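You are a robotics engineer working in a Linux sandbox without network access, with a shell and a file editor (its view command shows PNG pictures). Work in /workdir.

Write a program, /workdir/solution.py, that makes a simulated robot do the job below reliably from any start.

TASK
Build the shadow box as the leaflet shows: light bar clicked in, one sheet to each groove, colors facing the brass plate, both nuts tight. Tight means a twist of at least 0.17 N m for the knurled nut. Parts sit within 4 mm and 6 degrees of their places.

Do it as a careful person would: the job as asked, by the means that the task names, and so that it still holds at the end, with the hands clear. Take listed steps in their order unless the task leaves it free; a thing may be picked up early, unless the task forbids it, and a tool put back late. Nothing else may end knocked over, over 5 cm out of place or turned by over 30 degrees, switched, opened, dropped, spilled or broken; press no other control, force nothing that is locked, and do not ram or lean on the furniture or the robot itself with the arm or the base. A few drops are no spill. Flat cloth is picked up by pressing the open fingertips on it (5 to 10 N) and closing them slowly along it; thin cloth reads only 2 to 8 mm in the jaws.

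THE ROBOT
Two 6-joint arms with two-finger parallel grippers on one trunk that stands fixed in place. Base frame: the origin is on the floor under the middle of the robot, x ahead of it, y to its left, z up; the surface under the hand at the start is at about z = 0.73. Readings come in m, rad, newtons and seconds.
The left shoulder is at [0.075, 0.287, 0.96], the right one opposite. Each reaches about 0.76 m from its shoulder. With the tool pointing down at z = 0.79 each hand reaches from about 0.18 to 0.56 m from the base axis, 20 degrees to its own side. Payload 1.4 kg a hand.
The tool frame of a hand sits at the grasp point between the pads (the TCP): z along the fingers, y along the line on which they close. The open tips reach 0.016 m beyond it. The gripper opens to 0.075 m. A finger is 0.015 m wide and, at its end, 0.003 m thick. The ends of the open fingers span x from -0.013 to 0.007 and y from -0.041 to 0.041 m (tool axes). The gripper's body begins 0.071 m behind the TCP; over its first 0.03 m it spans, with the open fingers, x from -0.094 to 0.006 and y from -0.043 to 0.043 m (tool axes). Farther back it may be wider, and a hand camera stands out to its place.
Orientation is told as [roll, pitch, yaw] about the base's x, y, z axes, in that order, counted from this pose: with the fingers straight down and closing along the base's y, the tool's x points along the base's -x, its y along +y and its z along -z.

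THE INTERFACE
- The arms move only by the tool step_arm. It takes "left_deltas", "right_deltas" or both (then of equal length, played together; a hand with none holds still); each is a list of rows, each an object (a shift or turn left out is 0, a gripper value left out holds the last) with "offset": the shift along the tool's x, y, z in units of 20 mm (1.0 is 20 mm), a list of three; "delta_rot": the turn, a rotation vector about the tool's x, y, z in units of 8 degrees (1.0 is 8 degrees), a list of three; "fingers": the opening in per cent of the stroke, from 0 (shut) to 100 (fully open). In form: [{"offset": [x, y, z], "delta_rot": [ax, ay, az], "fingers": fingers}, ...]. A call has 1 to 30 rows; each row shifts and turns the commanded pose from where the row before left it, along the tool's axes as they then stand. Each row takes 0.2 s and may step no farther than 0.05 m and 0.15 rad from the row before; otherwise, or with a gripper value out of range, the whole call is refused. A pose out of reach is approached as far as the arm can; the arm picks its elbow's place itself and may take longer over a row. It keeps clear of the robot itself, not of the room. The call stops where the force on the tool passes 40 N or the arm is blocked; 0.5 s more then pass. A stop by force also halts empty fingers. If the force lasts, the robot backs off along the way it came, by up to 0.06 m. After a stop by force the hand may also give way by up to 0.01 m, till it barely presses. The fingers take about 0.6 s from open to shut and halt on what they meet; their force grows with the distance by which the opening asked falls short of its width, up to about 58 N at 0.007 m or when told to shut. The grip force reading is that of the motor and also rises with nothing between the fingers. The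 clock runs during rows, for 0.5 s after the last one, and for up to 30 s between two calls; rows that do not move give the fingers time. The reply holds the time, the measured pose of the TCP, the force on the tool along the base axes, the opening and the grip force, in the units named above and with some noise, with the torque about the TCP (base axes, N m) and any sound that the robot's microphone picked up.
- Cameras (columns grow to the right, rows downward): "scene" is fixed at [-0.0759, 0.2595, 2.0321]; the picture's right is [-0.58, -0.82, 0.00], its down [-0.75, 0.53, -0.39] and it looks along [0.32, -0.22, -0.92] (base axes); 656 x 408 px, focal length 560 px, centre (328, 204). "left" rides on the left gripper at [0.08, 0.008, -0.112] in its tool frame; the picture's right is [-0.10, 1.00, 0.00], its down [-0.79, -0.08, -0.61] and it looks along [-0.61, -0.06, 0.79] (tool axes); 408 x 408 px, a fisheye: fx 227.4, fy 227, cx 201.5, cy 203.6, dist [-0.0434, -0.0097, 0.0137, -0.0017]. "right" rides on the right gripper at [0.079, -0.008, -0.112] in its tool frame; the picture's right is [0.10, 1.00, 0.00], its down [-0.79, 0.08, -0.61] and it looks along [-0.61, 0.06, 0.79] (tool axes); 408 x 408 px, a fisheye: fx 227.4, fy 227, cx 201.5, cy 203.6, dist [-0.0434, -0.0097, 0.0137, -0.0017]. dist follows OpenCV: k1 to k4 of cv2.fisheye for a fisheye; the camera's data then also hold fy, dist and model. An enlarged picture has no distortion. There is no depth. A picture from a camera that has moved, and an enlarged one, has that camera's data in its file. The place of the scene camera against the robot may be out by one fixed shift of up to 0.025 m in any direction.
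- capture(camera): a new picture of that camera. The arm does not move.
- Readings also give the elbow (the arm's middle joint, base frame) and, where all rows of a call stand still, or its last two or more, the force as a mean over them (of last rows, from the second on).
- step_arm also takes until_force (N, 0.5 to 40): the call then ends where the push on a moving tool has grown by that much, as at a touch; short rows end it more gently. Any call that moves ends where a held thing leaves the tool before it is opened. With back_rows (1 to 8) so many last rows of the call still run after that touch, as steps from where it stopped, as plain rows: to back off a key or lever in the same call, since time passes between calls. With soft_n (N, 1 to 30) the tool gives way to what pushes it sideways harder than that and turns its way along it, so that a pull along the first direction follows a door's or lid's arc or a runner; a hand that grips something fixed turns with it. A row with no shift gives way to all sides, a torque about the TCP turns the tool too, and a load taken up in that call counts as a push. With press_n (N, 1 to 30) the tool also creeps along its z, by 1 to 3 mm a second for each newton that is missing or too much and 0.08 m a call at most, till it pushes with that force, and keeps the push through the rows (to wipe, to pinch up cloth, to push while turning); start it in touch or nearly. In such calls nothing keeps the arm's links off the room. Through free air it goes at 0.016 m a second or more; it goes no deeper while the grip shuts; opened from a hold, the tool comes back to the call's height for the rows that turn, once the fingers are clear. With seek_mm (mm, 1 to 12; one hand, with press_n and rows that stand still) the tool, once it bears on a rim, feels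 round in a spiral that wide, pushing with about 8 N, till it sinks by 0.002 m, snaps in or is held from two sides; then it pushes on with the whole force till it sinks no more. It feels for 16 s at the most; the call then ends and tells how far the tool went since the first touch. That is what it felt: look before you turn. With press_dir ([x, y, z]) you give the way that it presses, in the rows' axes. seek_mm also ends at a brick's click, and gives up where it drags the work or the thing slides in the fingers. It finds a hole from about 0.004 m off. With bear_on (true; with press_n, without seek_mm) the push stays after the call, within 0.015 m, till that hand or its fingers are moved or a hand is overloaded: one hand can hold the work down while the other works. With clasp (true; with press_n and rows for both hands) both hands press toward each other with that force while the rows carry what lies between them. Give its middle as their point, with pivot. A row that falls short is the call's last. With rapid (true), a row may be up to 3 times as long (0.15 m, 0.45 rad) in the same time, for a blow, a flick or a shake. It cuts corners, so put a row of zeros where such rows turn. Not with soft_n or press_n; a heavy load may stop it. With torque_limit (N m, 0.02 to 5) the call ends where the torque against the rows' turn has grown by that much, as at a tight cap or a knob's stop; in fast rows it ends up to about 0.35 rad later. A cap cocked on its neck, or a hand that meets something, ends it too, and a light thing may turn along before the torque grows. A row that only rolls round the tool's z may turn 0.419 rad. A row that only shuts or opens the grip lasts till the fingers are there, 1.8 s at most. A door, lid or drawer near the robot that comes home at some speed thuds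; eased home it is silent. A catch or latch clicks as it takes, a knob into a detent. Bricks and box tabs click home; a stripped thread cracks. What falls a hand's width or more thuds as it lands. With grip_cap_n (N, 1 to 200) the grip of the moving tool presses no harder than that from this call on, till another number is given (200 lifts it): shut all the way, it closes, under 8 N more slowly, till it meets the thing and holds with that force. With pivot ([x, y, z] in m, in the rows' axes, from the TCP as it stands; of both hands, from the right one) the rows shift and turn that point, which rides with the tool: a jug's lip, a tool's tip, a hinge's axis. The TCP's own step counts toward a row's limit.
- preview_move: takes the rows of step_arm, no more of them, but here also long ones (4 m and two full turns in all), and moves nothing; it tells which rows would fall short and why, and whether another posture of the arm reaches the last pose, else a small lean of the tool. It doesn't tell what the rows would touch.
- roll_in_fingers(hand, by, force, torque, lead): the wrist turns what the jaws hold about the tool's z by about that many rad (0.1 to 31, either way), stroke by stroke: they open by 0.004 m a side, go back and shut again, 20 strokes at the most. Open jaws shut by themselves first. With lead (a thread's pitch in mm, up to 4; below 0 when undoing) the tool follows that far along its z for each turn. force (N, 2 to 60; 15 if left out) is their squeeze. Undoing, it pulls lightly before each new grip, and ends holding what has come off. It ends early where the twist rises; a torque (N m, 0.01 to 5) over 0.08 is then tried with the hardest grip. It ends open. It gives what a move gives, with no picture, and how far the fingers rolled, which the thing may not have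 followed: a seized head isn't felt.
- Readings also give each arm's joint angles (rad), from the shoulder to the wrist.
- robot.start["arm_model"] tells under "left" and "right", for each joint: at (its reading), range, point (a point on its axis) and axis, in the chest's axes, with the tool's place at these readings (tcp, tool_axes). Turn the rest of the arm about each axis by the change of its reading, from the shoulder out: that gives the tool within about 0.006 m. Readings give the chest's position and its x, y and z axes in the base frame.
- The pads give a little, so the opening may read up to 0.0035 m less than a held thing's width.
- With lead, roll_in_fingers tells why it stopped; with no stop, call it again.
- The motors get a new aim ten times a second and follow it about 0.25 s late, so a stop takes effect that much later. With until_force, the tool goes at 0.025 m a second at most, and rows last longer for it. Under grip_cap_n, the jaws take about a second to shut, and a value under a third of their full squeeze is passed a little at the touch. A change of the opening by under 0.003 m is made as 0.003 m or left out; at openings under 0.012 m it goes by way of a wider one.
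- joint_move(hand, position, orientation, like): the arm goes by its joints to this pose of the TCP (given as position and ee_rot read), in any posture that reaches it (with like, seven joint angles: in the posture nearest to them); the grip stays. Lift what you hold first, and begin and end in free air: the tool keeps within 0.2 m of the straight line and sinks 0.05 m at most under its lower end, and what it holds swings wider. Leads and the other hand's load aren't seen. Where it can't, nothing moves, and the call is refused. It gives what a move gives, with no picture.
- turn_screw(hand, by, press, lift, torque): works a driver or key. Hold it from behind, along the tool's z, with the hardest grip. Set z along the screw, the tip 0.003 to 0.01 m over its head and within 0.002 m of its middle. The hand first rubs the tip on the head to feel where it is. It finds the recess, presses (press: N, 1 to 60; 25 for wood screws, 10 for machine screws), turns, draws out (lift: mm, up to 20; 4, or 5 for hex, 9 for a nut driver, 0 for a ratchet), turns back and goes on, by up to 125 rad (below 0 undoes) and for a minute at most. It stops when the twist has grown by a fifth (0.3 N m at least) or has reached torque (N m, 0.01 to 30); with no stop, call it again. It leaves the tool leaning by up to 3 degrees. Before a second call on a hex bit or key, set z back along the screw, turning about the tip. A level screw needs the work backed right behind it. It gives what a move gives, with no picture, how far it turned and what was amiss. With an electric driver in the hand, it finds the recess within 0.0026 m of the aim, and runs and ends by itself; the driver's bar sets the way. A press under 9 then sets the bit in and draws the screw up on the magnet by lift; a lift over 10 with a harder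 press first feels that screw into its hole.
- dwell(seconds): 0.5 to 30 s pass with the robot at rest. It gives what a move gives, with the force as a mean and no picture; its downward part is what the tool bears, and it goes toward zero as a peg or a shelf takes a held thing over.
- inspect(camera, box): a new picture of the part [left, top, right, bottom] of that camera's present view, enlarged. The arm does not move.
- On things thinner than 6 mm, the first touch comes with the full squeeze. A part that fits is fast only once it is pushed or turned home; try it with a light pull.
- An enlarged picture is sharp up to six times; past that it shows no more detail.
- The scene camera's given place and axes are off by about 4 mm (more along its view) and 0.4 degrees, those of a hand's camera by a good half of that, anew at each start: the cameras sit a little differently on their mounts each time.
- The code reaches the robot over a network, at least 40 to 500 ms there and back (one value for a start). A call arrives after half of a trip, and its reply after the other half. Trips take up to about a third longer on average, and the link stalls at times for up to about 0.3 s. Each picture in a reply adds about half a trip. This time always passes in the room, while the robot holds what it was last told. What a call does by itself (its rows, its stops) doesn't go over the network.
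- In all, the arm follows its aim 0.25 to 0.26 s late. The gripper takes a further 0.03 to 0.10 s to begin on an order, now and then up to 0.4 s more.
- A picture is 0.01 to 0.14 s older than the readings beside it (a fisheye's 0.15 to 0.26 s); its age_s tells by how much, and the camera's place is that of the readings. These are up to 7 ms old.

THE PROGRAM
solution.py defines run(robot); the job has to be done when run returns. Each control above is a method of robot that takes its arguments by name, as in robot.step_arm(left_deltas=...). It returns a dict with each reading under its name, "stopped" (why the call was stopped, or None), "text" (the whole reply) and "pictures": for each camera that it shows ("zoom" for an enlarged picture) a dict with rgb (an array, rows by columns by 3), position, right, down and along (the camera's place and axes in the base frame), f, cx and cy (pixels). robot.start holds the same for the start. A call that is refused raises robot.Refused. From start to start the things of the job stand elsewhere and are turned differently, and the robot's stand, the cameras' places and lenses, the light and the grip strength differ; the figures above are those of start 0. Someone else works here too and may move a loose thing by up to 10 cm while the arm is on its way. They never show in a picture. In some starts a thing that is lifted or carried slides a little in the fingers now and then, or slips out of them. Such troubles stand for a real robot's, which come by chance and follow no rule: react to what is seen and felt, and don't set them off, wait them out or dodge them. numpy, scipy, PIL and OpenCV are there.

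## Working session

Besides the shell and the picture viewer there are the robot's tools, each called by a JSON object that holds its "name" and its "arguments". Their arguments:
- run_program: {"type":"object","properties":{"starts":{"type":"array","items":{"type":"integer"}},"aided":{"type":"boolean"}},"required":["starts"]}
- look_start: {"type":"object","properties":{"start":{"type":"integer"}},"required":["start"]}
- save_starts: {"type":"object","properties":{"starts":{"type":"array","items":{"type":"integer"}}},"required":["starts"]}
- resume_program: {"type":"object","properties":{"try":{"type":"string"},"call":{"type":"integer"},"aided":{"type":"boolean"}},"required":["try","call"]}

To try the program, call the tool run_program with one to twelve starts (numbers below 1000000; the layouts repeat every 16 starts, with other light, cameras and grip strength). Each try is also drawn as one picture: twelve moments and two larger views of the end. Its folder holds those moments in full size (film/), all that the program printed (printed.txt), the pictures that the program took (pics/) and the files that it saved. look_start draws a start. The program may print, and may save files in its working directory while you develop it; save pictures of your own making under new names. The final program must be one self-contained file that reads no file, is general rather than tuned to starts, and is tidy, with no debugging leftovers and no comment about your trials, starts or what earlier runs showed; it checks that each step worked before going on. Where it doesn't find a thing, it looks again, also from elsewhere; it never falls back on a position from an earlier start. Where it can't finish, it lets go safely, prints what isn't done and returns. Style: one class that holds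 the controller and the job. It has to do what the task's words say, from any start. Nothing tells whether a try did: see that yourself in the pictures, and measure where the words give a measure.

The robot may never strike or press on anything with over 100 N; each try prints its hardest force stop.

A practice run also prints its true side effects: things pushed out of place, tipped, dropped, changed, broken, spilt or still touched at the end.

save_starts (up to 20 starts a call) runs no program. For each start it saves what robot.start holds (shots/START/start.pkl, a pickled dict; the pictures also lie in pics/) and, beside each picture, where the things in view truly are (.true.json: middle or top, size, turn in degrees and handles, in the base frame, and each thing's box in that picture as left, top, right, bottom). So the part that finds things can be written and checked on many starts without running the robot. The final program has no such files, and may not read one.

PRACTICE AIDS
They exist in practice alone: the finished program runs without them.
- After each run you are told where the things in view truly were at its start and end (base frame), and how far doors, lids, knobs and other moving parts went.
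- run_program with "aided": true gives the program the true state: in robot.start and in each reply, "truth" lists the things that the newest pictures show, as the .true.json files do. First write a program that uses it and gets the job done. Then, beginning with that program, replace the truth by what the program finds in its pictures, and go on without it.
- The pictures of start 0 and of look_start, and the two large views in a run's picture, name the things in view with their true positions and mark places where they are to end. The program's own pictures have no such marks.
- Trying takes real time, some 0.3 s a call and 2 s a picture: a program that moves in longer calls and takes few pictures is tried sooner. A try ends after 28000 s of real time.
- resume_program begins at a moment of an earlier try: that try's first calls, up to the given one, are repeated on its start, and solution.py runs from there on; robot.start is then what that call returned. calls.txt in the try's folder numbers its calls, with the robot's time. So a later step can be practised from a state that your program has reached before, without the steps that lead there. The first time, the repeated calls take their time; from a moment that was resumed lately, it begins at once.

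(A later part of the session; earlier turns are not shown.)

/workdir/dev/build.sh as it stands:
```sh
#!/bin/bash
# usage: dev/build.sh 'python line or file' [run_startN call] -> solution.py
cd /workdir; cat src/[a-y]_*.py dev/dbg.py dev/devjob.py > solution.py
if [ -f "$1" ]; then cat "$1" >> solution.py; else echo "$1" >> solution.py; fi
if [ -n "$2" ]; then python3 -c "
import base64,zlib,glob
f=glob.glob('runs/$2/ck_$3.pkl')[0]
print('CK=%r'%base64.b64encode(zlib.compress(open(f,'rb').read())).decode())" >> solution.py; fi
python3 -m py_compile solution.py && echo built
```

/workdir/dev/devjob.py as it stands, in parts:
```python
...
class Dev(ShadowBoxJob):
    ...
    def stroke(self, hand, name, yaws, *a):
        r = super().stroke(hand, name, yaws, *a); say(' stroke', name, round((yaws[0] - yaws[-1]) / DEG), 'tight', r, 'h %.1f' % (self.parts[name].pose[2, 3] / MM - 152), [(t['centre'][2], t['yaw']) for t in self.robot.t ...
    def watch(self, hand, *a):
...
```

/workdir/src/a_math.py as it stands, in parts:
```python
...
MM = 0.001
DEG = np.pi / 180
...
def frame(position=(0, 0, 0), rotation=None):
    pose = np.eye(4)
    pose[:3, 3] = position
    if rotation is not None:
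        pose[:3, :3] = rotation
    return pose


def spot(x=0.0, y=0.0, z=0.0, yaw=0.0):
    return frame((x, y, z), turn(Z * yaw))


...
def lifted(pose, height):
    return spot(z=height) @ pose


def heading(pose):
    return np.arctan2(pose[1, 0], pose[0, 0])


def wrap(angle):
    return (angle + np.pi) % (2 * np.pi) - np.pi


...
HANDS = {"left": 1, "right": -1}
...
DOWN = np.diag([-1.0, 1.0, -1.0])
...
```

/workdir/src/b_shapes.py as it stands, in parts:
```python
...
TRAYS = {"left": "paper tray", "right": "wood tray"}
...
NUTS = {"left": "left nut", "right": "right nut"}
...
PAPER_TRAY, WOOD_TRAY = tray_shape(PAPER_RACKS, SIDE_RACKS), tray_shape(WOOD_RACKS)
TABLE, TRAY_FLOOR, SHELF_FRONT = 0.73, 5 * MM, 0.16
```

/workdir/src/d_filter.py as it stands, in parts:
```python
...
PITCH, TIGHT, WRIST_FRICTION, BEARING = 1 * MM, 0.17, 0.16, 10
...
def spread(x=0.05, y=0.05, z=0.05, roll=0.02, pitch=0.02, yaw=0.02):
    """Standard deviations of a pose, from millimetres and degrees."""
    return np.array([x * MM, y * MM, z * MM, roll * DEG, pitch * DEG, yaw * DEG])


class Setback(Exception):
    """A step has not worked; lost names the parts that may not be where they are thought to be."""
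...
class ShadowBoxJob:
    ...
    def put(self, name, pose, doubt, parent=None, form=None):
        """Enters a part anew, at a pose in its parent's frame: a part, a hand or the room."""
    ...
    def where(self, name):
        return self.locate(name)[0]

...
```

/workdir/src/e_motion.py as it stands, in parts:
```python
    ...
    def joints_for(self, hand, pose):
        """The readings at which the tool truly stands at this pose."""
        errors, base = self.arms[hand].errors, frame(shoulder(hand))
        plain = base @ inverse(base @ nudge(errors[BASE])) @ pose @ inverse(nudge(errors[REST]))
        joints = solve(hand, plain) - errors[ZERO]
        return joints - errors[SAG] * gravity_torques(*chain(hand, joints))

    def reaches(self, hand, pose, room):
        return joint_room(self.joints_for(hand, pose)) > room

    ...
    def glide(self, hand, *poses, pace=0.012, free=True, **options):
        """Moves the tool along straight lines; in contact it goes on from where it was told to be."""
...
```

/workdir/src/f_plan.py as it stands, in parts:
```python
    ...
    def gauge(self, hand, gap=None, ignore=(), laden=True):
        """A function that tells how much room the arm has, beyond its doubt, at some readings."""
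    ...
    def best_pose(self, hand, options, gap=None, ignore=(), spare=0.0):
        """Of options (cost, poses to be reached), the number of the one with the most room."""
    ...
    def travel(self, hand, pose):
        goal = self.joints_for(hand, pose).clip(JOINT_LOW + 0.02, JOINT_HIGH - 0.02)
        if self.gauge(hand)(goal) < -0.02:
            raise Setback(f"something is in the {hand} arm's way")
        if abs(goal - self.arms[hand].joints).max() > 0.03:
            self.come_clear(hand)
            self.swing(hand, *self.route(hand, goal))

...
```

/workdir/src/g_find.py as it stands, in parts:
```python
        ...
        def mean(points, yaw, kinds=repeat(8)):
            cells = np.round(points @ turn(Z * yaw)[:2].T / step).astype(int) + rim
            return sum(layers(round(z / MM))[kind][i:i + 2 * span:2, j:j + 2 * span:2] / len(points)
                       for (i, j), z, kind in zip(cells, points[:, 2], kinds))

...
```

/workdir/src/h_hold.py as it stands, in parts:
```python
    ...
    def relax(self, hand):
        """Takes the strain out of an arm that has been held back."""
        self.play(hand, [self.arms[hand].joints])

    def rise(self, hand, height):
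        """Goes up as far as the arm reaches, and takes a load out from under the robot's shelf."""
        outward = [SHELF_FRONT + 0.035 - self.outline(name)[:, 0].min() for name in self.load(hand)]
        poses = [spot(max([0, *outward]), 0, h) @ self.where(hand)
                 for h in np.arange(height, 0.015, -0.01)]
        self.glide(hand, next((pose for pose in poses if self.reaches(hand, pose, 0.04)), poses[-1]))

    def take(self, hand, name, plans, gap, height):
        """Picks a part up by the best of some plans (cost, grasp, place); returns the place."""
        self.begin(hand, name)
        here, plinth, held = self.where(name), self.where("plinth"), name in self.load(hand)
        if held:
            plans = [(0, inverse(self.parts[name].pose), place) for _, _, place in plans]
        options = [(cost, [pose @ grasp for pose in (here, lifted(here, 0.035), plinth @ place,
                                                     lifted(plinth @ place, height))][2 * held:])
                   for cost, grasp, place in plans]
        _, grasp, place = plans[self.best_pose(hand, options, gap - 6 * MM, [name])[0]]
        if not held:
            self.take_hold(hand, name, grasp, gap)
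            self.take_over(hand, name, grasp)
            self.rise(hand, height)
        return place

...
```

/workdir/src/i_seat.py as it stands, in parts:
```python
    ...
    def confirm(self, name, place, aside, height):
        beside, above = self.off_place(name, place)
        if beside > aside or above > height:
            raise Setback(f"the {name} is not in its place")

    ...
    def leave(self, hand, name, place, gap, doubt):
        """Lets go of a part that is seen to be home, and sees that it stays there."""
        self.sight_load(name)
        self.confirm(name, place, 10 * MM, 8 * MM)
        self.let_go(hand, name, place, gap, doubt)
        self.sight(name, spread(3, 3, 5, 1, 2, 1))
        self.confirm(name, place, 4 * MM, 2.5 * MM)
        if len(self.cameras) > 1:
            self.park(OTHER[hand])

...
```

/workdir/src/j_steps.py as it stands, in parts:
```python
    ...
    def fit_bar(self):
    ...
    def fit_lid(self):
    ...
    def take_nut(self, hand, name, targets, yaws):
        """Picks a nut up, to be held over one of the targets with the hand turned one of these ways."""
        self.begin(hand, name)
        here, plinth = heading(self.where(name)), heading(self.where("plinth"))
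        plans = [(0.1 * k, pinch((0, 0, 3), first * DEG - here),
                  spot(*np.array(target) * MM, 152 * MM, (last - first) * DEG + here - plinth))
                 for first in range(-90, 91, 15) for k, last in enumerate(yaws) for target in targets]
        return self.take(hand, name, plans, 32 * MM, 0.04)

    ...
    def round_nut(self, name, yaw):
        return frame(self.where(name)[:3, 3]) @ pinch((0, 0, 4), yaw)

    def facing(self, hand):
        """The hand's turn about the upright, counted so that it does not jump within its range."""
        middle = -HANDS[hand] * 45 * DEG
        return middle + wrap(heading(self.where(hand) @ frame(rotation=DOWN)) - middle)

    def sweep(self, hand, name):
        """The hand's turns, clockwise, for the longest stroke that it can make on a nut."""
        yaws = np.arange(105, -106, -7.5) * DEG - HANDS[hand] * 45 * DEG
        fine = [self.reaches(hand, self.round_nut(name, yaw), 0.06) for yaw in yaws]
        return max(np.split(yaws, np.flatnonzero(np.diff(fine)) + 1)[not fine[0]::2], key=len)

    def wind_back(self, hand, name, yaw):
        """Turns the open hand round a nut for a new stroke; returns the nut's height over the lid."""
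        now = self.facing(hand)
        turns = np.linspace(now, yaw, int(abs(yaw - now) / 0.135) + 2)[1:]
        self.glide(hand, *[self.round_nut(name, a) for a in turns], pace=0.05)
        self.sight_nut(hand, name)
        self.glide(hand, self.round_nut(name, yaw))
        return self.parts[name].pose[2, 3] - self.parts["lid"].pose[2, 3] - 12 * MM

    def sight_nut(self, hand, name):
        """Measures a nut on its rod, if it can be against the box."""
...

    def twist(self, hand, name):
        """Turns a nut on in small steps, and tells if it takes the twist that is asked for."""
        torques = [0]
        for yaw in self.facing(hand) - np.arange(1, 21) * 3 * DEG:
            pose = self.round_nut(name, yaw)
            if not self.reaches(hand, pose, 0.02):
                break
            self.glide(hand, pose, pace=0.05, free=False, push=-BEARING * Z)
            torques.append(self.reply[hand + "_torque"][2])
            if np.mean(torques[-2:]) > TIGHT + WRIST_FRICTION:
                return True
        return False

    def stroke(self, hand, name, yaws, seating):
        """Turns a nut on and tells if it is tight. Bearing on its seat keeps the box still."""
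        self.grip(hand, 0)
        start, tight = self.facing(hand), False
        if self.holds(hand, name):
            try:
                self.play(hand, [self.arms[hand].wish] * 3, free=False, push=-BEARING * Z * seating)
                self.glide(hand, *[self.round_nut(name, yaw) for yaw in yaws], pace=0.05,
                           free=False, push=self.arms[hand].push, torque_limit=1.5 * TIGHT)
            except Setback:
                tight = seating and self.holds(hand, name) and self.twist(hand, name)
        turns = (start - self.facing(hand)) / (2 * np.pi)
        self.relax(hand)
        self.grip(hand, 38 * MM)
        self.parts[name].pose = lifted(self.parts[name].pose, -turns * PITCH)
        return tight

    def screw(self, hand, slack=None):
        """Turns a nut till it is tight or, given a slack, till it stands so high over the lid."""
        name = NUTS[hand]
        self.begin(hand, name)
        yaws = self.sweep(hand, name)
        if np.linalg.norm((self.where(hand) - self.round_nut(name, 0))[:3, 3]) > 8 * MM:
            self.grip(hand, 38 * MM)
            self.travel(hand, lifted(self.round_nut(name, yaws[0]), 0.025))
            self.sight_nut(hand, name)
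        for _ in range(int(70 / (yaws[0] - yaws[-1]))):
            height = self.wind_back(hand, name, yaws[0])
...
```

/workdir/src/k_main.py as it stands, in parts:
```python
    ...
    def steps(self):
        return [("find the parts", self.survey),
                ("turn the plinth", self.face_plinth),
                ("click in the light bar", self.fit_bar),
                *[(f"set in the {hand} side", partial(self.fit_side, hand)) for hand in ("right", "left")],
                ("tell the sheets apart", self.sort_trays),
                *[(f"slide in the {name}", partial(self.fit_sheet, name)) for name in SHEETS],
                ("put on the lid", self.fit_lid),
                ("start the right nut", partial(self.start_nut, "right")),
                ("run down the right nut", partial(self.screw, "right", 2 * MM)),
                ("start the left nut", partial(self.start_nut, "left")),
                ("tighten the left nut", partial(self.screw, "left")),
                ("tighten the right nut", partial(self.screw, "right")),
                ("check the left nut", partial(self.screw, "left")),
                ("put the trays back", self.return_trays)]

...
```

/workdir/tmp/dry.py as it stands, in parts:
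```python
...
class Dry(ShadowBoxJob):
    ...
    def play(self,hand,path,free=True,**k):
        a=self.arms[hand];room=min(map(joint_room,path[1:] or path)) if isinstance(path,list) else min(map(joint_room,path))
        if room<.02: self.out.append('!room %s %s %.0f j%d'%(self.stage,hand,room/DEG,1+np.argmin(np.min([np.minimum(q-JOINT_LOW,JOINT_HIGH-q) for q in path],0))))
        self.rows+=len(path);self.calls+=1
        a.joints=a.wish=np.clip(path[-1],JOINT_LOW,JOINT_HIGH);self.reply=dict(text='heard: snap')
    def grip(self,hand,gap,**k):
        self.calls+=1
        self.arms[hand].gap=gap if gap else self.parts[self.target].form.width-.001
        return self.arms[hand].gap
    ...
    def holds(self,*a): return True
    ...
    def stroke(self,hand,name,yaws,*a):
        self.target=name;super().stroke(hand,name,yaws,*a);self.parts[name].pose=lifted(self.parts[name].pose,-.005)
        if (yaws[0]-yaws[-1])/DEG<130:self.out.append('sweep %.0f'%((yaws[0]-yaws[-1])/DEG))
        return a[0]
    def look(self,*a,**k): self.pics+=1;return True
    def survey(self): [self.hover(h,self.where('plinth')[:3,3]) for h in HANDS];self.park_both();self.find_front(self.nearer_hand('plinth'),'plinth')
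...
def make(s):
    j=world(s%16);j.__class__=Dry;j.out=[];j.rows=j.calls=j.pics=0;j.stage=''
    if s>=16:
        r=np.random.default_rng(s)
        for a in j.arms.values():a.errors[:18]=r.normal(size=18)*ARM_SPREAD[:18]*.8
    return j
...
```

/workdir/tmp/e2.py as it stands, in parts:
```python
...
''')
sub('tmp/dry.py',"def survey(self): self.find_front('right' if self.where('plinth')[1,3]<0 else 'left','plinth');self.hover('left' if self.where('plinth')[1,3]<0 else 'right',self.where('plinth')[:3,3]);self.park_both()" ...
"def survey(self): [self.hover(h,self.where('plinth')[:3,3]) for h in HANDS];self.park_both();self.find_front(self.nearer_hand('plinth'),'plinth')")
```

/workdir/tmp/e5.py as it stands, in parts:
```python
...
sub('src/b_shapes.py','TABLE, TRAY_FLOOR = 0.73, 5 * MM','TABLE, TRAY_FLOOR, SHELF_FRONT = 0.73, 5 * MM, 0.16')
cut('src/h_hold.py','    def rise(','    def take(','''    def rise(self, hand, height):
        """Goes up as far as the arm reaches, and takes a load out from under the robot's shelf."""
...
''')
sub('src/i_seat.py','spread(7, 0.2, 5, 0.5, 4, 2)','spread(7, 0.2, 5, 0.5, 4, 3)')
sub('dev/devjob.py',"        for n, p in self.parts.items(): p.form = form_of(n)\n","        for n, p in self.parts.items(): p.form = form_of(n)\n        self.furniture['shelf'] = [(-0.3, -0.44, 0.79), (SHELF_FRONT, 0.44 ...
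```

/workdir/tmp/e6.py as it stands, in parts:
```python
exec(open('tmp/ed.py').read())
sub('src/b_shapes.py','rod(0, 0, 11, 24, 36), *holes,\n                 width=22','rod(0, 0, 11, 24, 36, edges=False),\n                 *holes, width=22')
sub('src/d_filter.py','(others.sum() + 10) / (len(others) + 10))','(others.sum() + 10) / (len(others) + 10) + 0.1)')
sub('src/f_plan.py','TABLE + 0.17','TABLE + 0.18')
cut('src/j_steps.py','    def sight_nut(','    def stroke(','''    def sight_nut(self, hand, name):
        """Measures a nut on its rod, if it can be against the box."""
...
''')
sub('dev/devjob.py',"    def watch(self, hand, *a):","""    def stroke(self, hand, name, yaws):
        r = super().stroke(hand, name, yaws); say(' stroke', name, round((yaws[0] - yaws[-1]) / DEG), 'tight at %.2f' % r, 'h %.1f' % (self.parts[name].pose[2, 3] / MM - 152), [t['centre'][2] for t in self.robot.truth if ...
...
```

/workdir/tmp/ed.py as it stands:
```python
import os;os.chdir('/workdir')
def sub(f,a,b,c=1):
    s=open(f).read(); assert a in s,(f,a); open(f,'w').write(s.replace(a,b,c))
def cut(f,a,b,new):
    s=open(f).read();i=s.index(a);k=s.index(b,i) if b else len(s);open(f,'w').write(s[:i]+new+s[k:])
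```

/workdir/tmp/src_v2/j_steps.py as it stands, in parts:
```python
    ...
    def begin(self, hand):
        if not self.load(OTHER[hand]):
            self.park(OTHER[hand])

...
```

```bash
cd /workdir && grep -E "stroke right|see.*right nut|^==" runs/038_start21/log.txt | sed 's/  */ /g; s/\[ /[/g' | cut -c1-200 | sed -n '7,26p'; grep -E "stroke left" runs/038_start21/log.txt | cut -c1-100; for r in 037_start17 037_start18 037_start19 038_start20 038_start22; do grep -E "^ stroke" runs/$r/log.txt | awk '{printf "%s%s ", substr($2,1,1), $8} END {print ""}'; done
```

```text
 see[86] right q0.79 n159 s2.1 right nut [1.9 1.1 0.2] [0.02 -0.02 0.05] 
 see[87] right q0.69/0.69/0.70/0.70 n396 s2.4 right nut [0.3 0.3 -0. ] [0.45 -0.32 -0.02]; plinth [0.4 -2.3 -1.1] [-0.28 -0.25 0.19] 0.71/74 0.63/134 0.00/0 0.00/1 0.81/187
 see[88] right q0.68/0.71/0.70/0.71 n430 s1.3 right nut [0.1 0.1 0.1] [0.09 -0.09 -0.01]; plinth [0.2 0.9 -0.4] [0.02 -0.12 -0.06] 0.72/73 0.62/146 0.00/0 0.45/6 0.78/205
== start the right nut: checkpoint 239 t=503 cpu=36
 see[89] right q0.17/0.23/0.19 n360 s2.1 FAIL right nut [0. -0. 0.] [0. 0. 0.]; plinth [0. 0. 0.] [-0. -0. -0.] 0.21/51 0.70/154 0.00/0 0.00/0 0.48/155
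 see[89] right q0.70/0.70/0.71 n51 s0.4 right nut [0. 2.3 0. ] [0.01 -0. -0.2 ] 
 stroke right nut 210 tight False h 5.4 [(0.889, 90.0), (0.742, 90.0), (0.895, -59.0)]
 see[90] right q0.41/0.24/0.26 n355 s2.3 FAIL right nut [0. 0. 0.] [0. 0. -0.]; plinth [0. 0. 0.] [0. -0. 0.] 0.40/51 0.62/151 0.00/0 0.00/0 0.31/153
 see[90] right q0.70/0.71/0.71 n51 s0.2 right nut [-0.3 0.4 0.1] [0.01 -0. 0.05] 
 stroke right nut 210 tight False h 4.9 [(0.889, 90.0), (0.742, 90.0), (0.895, 92.0)]
 see[91] right q0.24/0.32/0.26 n340 s2.2 FAIL right nut [-0. 0. 0.] [-0. 0. -0.]; plinth [-0. 0. 0.] [-0. -0. 0.] 0.31/51 0.71/144 0.00/0 0.00/0 0.41/145
 see[91] right q0.75 n51 s0.3 right nut [-0.6 -0.4 0.2] [0. -0.01 0.21] 
 stroke right nut 210 tight False h 4.4 [(0.889, 90.0), (0.742, 90.0), (0.894, -118.0)]
 see[92] right q0.41/0.27/0.27 n345 s2.7 FAIL right nut [0. 0. -0.] [0. 0. -0.]; plinth [0. 0. 0.] [0. -0. 0.] 0.41/51 0.57/149 0.00/0 0.00/0 0.39/145
 see[92] right q0.76 n51 s0.2 right nut [0.2 0.3 0. ] [0.01 -0.01 -0.07] 
 stroke right nut 210 tight False h 3.8 [(0.889, 90.0), (0.742, 90.0), (0.893, 33.0)]
 see[93] right q0.47/0.29/0.23 n351 s2.3 FAIL right nut [0. -0. -0.] [0. 0. -0.]; plinth [-0. -0. 0.] [-0. -0. -0.] 0.51/51 0.60/151 0.00/0 0.00/0 0.32/149
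 see[93] right q0.76 n51 s0.2 right nut [0.1 0.2 0.1] [0.01 -0.01 -0.03] 
== run down the right nut: checkpoint 280 t=614 cpu=37
== start the left nut: checkpoint 317 t=701 cpu=43
 stroke left nut 210 tight False h 5.3 [(0.889, 90.0), (0.895, -165.0), (0.893, 33.0)]
 stroke left nut 210 tight False h 4.7 [(0.889, 90.0), (0.895, -14.0), (0.893, 33.0)]
 stroke left nut 210 tight False h 4.2 [(0.889, 90.0), (0.894, 136.0), (0.893, 33.0)]
 stroke left nut 210 tight False h 3.6 [(0.889, 90.0), (0.894, -74.0), (0.893, 33.0)]
 stroke left nut 210 tight False h 3.1 [(0.889, 90.0), (0.893, 76.0), (0.893, 33.0)]
 stroke left nut 210 tight False h 2.8 [(0.889, 90.0), (0.892, -135.0), (0.893, 33.0)]
 stroke left nut 210 tight False h 2.3 [(0.889, 90.0), (0.892, 16.0), (0.893, 33.0)]
 stroke left nut 210 tight False h 1.8 [(0.889, 90.0), (0.891, 166.0), (0.893, 33.0)]
 stroke left nut 210 tight False h 1.3 [(0.889, 90.0), (0.891, -44.0), (0.893, 33.0)]
 stroke left nut 210 tight False h 0.8 [(0.889, 90.0), (0.89, 106.0), (0.893, 33.0)]
 stroke left nut 210 tight True h 0.5 [(0.89, 90.0), (0.89, -34.0), (0.893, 34.0)]
r6.0 r5.5 r4.9 r4.3 r3.9 r3.4 r2.8 r2.2 l5.4 l4.9 l4.4 l3.8 l3.2 l2.7 l2.1 l1.6 l1.0 l0.4 l0.0 r1.5 r0.8 r0.8 l0.2 
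r5.8 r5.4 r5.0 r4.6 r3.9 r3.5 r3.1 r2.6 r2.1 l5.4 l5.0 l4.4 l3.9 l3.4 l2.8 l2.3 l1.7 l1.1 l0.6 l0.2 r1.4 r1.0 l0.2 l0.3 
r5.4 r4.9 r4.3 r3.7 r3.1 r2.6 l5.6 l5.1 l4.6 l4.1 l3.6 l3.1 l2.6 l2.0 l1.5 l1.0 l0.5 l0.4 r2.0 r1.4 r0.7 r-0.1 r-0.2 l0.8 
r5.8 r5.4 r4.8 r4.2 r3.6 r3.0 r2.4 r1.8 l5.5 l4.9 l4.3 l3.9 l3.3 l2.7 l2.3 l1.7 l1.2 l0.6 l0.2 
r5.4 r4.9 r4.3 r3.8 r3.2 r3.0 r2.6 r2.1 r1.7 l5.8 l5.3 l4.8 l4.2 l3.7 l3.2 l2.6 l2.1 l1.7 l1.1 l0.8 
```

```bash
cd /workdir && python3 - <<'E'
exec(open('tmp/ed.py').read())
cut('src/j_steps.py','    def twist(self','','''    def twist(self, hand, name):
        """Turns a nut on in small steps, and tells if it takes the twist that is asked for."""
        proofs = 0
        for yaw in self.facing(hand) - np.arange(1, 26) * 3 * DEG:
            pose = self.round_nut(name, yaw)
            if proofs == 3 or not self.reaches(hand, pose, 0.02):
                break
            self.glide(hand, pose, pace=0.05, free=False, push=-BEARING * Z)
            proofs += self.reply[hand + "_torque"][2] > TIGHT + WRIST_FRICTION
        return proofs >= 2

    def stroke(self, hand, name, yaws, seating):
        """Turns a nut on, near its seat bearing down to keep the box still; returns angle and tightness."""
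        self.grip(hand, 0)
        start, tight = self.facing(hand), False
        if self.holds(hand, name):
            try:
                self.play(hand, [self.arms[hand].wish] * 3, free=False, push=-BEARING * Z * seating)
                self.glide(hand, *[self.round_nut(name, yaw) for yaw in yaws], pace=0.05,
                           free=False, push=self.arms[hand].push, torque_limit=1.5 * TIGHT)
            except Setback:
                tight = seating and self.holds(hand, name) and self.twist(hand, name)
        angle = start - self.facing(hand)
        self.relax(hand)
        self.grip(hand, 38 * MM)
        self.parts[name].pose = lifted(self.parts[name].pose, -angle / (2 * np.pi) * PITCH)
        return angle, tight

    def screw(self, hand, slack=-np.inf):
        """Turns a nut till it is tight or stands a given slack over the lid; returns the angle."""
        name, total = NUTS[hand], 0
        self.begin(hand, name)
        yaws = self.sweep(hand, name)
        if np.linalg.norm((self.where(hand) - self.round_nut(name, 0))[:3, 3]) > 8 * MM:
            self.grip(hand, 38 * MM)
            self.travel(hand, lifted(self.round_nut(name, yaws[0]), 0.025))
            self.sight_nut(hand, name)
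        for _ in range(int(70 / (yaws[0] - yaws[-1]))):
            height = self.wind_back(hand, name, yaws[0])
            angle, done = (0, True) if height < slack else self.stroke(hand, name, yaws, height < 3 * MM)
            total += angle
            if done:
                self.rise(hand, 0.03)
                return total
        raise Setback(f"the {name} does not come tight")

    def tighten_nuts(self):
        """Goes from nut to nut, as one may ease the other, till one is found tight as it stands."""
        for count, hand in enumerate([*HANDS] * 4):
            if self.screw(hand) < 65 * DEG and count >= 2:
                return
        raise Setback("the nuts do not stay tight")
''')
sub('src/j_steps.py','''        return self.parts[name].pose[2, 3] - self.parts["lid"].pose[2, 3] - 12 * MM''','''        return self.parts[name].pose[2, 3] - LID_TOP''')
sub('src/j_steps.py','* MM, 152 * MM, (last','* MM, LID_TOP, (last')
sub('src/b_shapes.py','TABLE, TRAY_FLOOR, SHELF_FRONT = 0.73, 5 * MM, 0.16','TABLE, TRAY_FLOOR, LID_TOP, SHELF_FRONT = 0.73, 5 * MM, 152 * MM, 0.16')
sub('src/k_main.py','''                ("tighten the left nut", partial(self.screw, "left")),
                ("tighten the right nut", partial(self.screw, "right")),
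                ("check the left nut", partial(self.screw, "left")),
''','''                ("tighten the nuts", self.tighten_nuts),
''')
sub('src/i_seat.py','''        self.confirm(name, place, 4 * MM, 2.5 * MM)
''','''        self.confirm(name, place, 4 * MM, 2.5 * MM)
        self.put(name, place, doubt, "plinth")
''')
sub('tmp/dry.py','''        return a[0]
''','''        return 0,a[0]
''')
sub('dev/devjob.py',"'tight', r, 'h","'turned %.0f' % (r[0] / DEG), r[1], 'h")
E
cat > tmp/ht.py <<'E'
import sys;sys.path.insert(0,'tmp')
from dry import *
class H(Dry):
    def take(self,hand,name,plans,gap,height):
        here,plinth=self.where(name),self.where('plinth');self.begin(hand,name);o=[]
        for flip in (0,1):
            P=[p for p in plans if (abs(wrap(heading(plinth@p[2])-heading(here)))>np.pi/2)==flip]
            options=[(c,[pose@g for pose in (here,lifted(here,.035),plinth@pl,lifted(plinth@pl,height))]) for c,g,pl in P]
            k,c=self.best_pose(hand,options,gap-6*MM,[name]);cl=self.gauge(hand,gap-6*MM,[name],laden=False);qs=[self.joints_for(hand,p) for p in options[k][1]]
            o.append('c%.2f room %d cl %d yaw %d'%(c,min(map(joint_room,qs))/DEG,min(map(cl,qs))/MM,heading(options[k][1][0]@frame(rotation=DOWN))/DEG))
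        print(name,*o,sep=' | ',end='  ');raise Setback('')
for s in range(16):
    j=make(s);j.__class__=H;x,y,_=j.middle=np.mean([j.where(t)[:3,3] for t in TRAYS.values()],0)
    j.put('plinth',spot(max(0.28,x-0.135),y-np.clip(y,-.02,.02),TABLE,-np.pi/2),spread())
    with suppress(Setback): j.fit_bar()
    for h,sd in HANDS.items(): j.put(h+' side',spot(-78.25*MM*sd,0,8*MM,np.pi/2*(1-sd)),spread(),'plinth')
    with suppress(Setback): j.fit_lid()
    print()
E
timeout 500 python3 tmp/ht.py
```

```text
light bar | c0.53 room 19 cl 2 yaw 88 | c0.53 room 20 cl 2 yaw -92  lid | c-0.15 room 7 cl 11 yaw 88 | c-0.16 room 10 cl 11 yaw -77  
light bar | c0.95 room 31 cl 1 yaw 90 | c0.95 room 31 cl 1 yaw -90  lid | c-0.20 room 9 cl 19 yaw 90 | c-0.20 room 9 cl 19 yaw -90  
light bar | c1.29 room 21 cl 0 yaw 91 | c1.29 room 27 cl 0 yaw -89  lid | c-0.26 room 12 cl 19 yaw 91 | c-0.26 room 12 cl 19 yaw -89  
light bar | c0.61 room 23 cl 2 yaw 90 | c0.61 room 35 cl 2 yaw -90  lid | c-0.26 room 12 cl 19 yaw 90 | c-0.26 room 12 cl 19 yaw -90  
light bar | c1.29 room 28 cl 0 yaw 90 | c1.29 room 28 cl 0 yaw -89  lid | c-0.15 room 11 cl 19 yaw -59 | c-0.07 room 8 cl 19 yaw -59  
light bar | c1.31 room 14 cl 0 yaw 90 | c1.29 room 30 cl 0 yaw -90  lid | c-0.27 room 13 cl 19 yaw 90 | c-0.28 room 15 cl 19 yaw -90  
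light bar | c0.52 room 30 cl 2 yaw 91 | c0.52 room 32 cl 2 yaw -89  lid | c-0.20 room 9 cl 19 yaw 91 | c-0.20 room 9 cl 19 yaw -89  
light bar | c0.62 room 16 cl 2 yaw 90 | c0.61 room 32 cl 2 yaw -90  lid | c-0.28 room 15 cl 19 yaw 90 | c-0.28 room 15 cl 19 yaw -90  
light bar | c0.61 room 23 cl 2 yaw 90 | c0.61 room 28 cl 2 yaw -90  lid | c-0.25 room 11 cl 19 yaw 90 | c-0.25 room 11 cl 19 yaw -90  Traceback (most recent call last):
  File "/workdir/tmp/ht.py", line 15, in <module>
    with suppress(Setback): j.fit_bar()
                            ~~~~~~~~~^^
  File "<string>", line 1568, in fit_bar
  File "<string>", line 1553, in right_bar
  File "/workdir/tmp/ht.py", line 9, in take
    k,c=self.best_pose(hand,options,gap-6*MM,[name]);cl=self.gauge(hand,gap-6*MM,[name],laden=False);qs=[self.joints_for(hand,p) for p in options[k][1]]
                                                                                                                                          ~~~~~~~^^^
TypeError: list indices must be integers or slices, not NoneType
```

```bash
cd /workdir && python3 - <<'E'
exec(open('tmp/ed.py').read())
sub('src/h_hold.py','''        options = [(cost, [pose @ grasp for pose in (here, lifted(here, 0.035), plinth @ place,
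                                                     lifted(plinth @ place, height))][2 * held:])
                   for cost, grasp, place in plans]
''','''        options = [(cost - 0.1 * here[:3, 0] @ (plinth @ place)[:3, 0],
                    [pose @ grasp for pose in (here, lifted(here, 0.035), plinth @ place,
                                               lifted(plinth @ place, height))][2 * held:])
                   for cost, grasp, place in plans]
''')
E
dev/build.sh ''; timeout 300 python3 tmp/dry.py 9
```

```text
built
9: rows 3074 38s | !tight light bar 0.3 | !tight light bar -17.4
```

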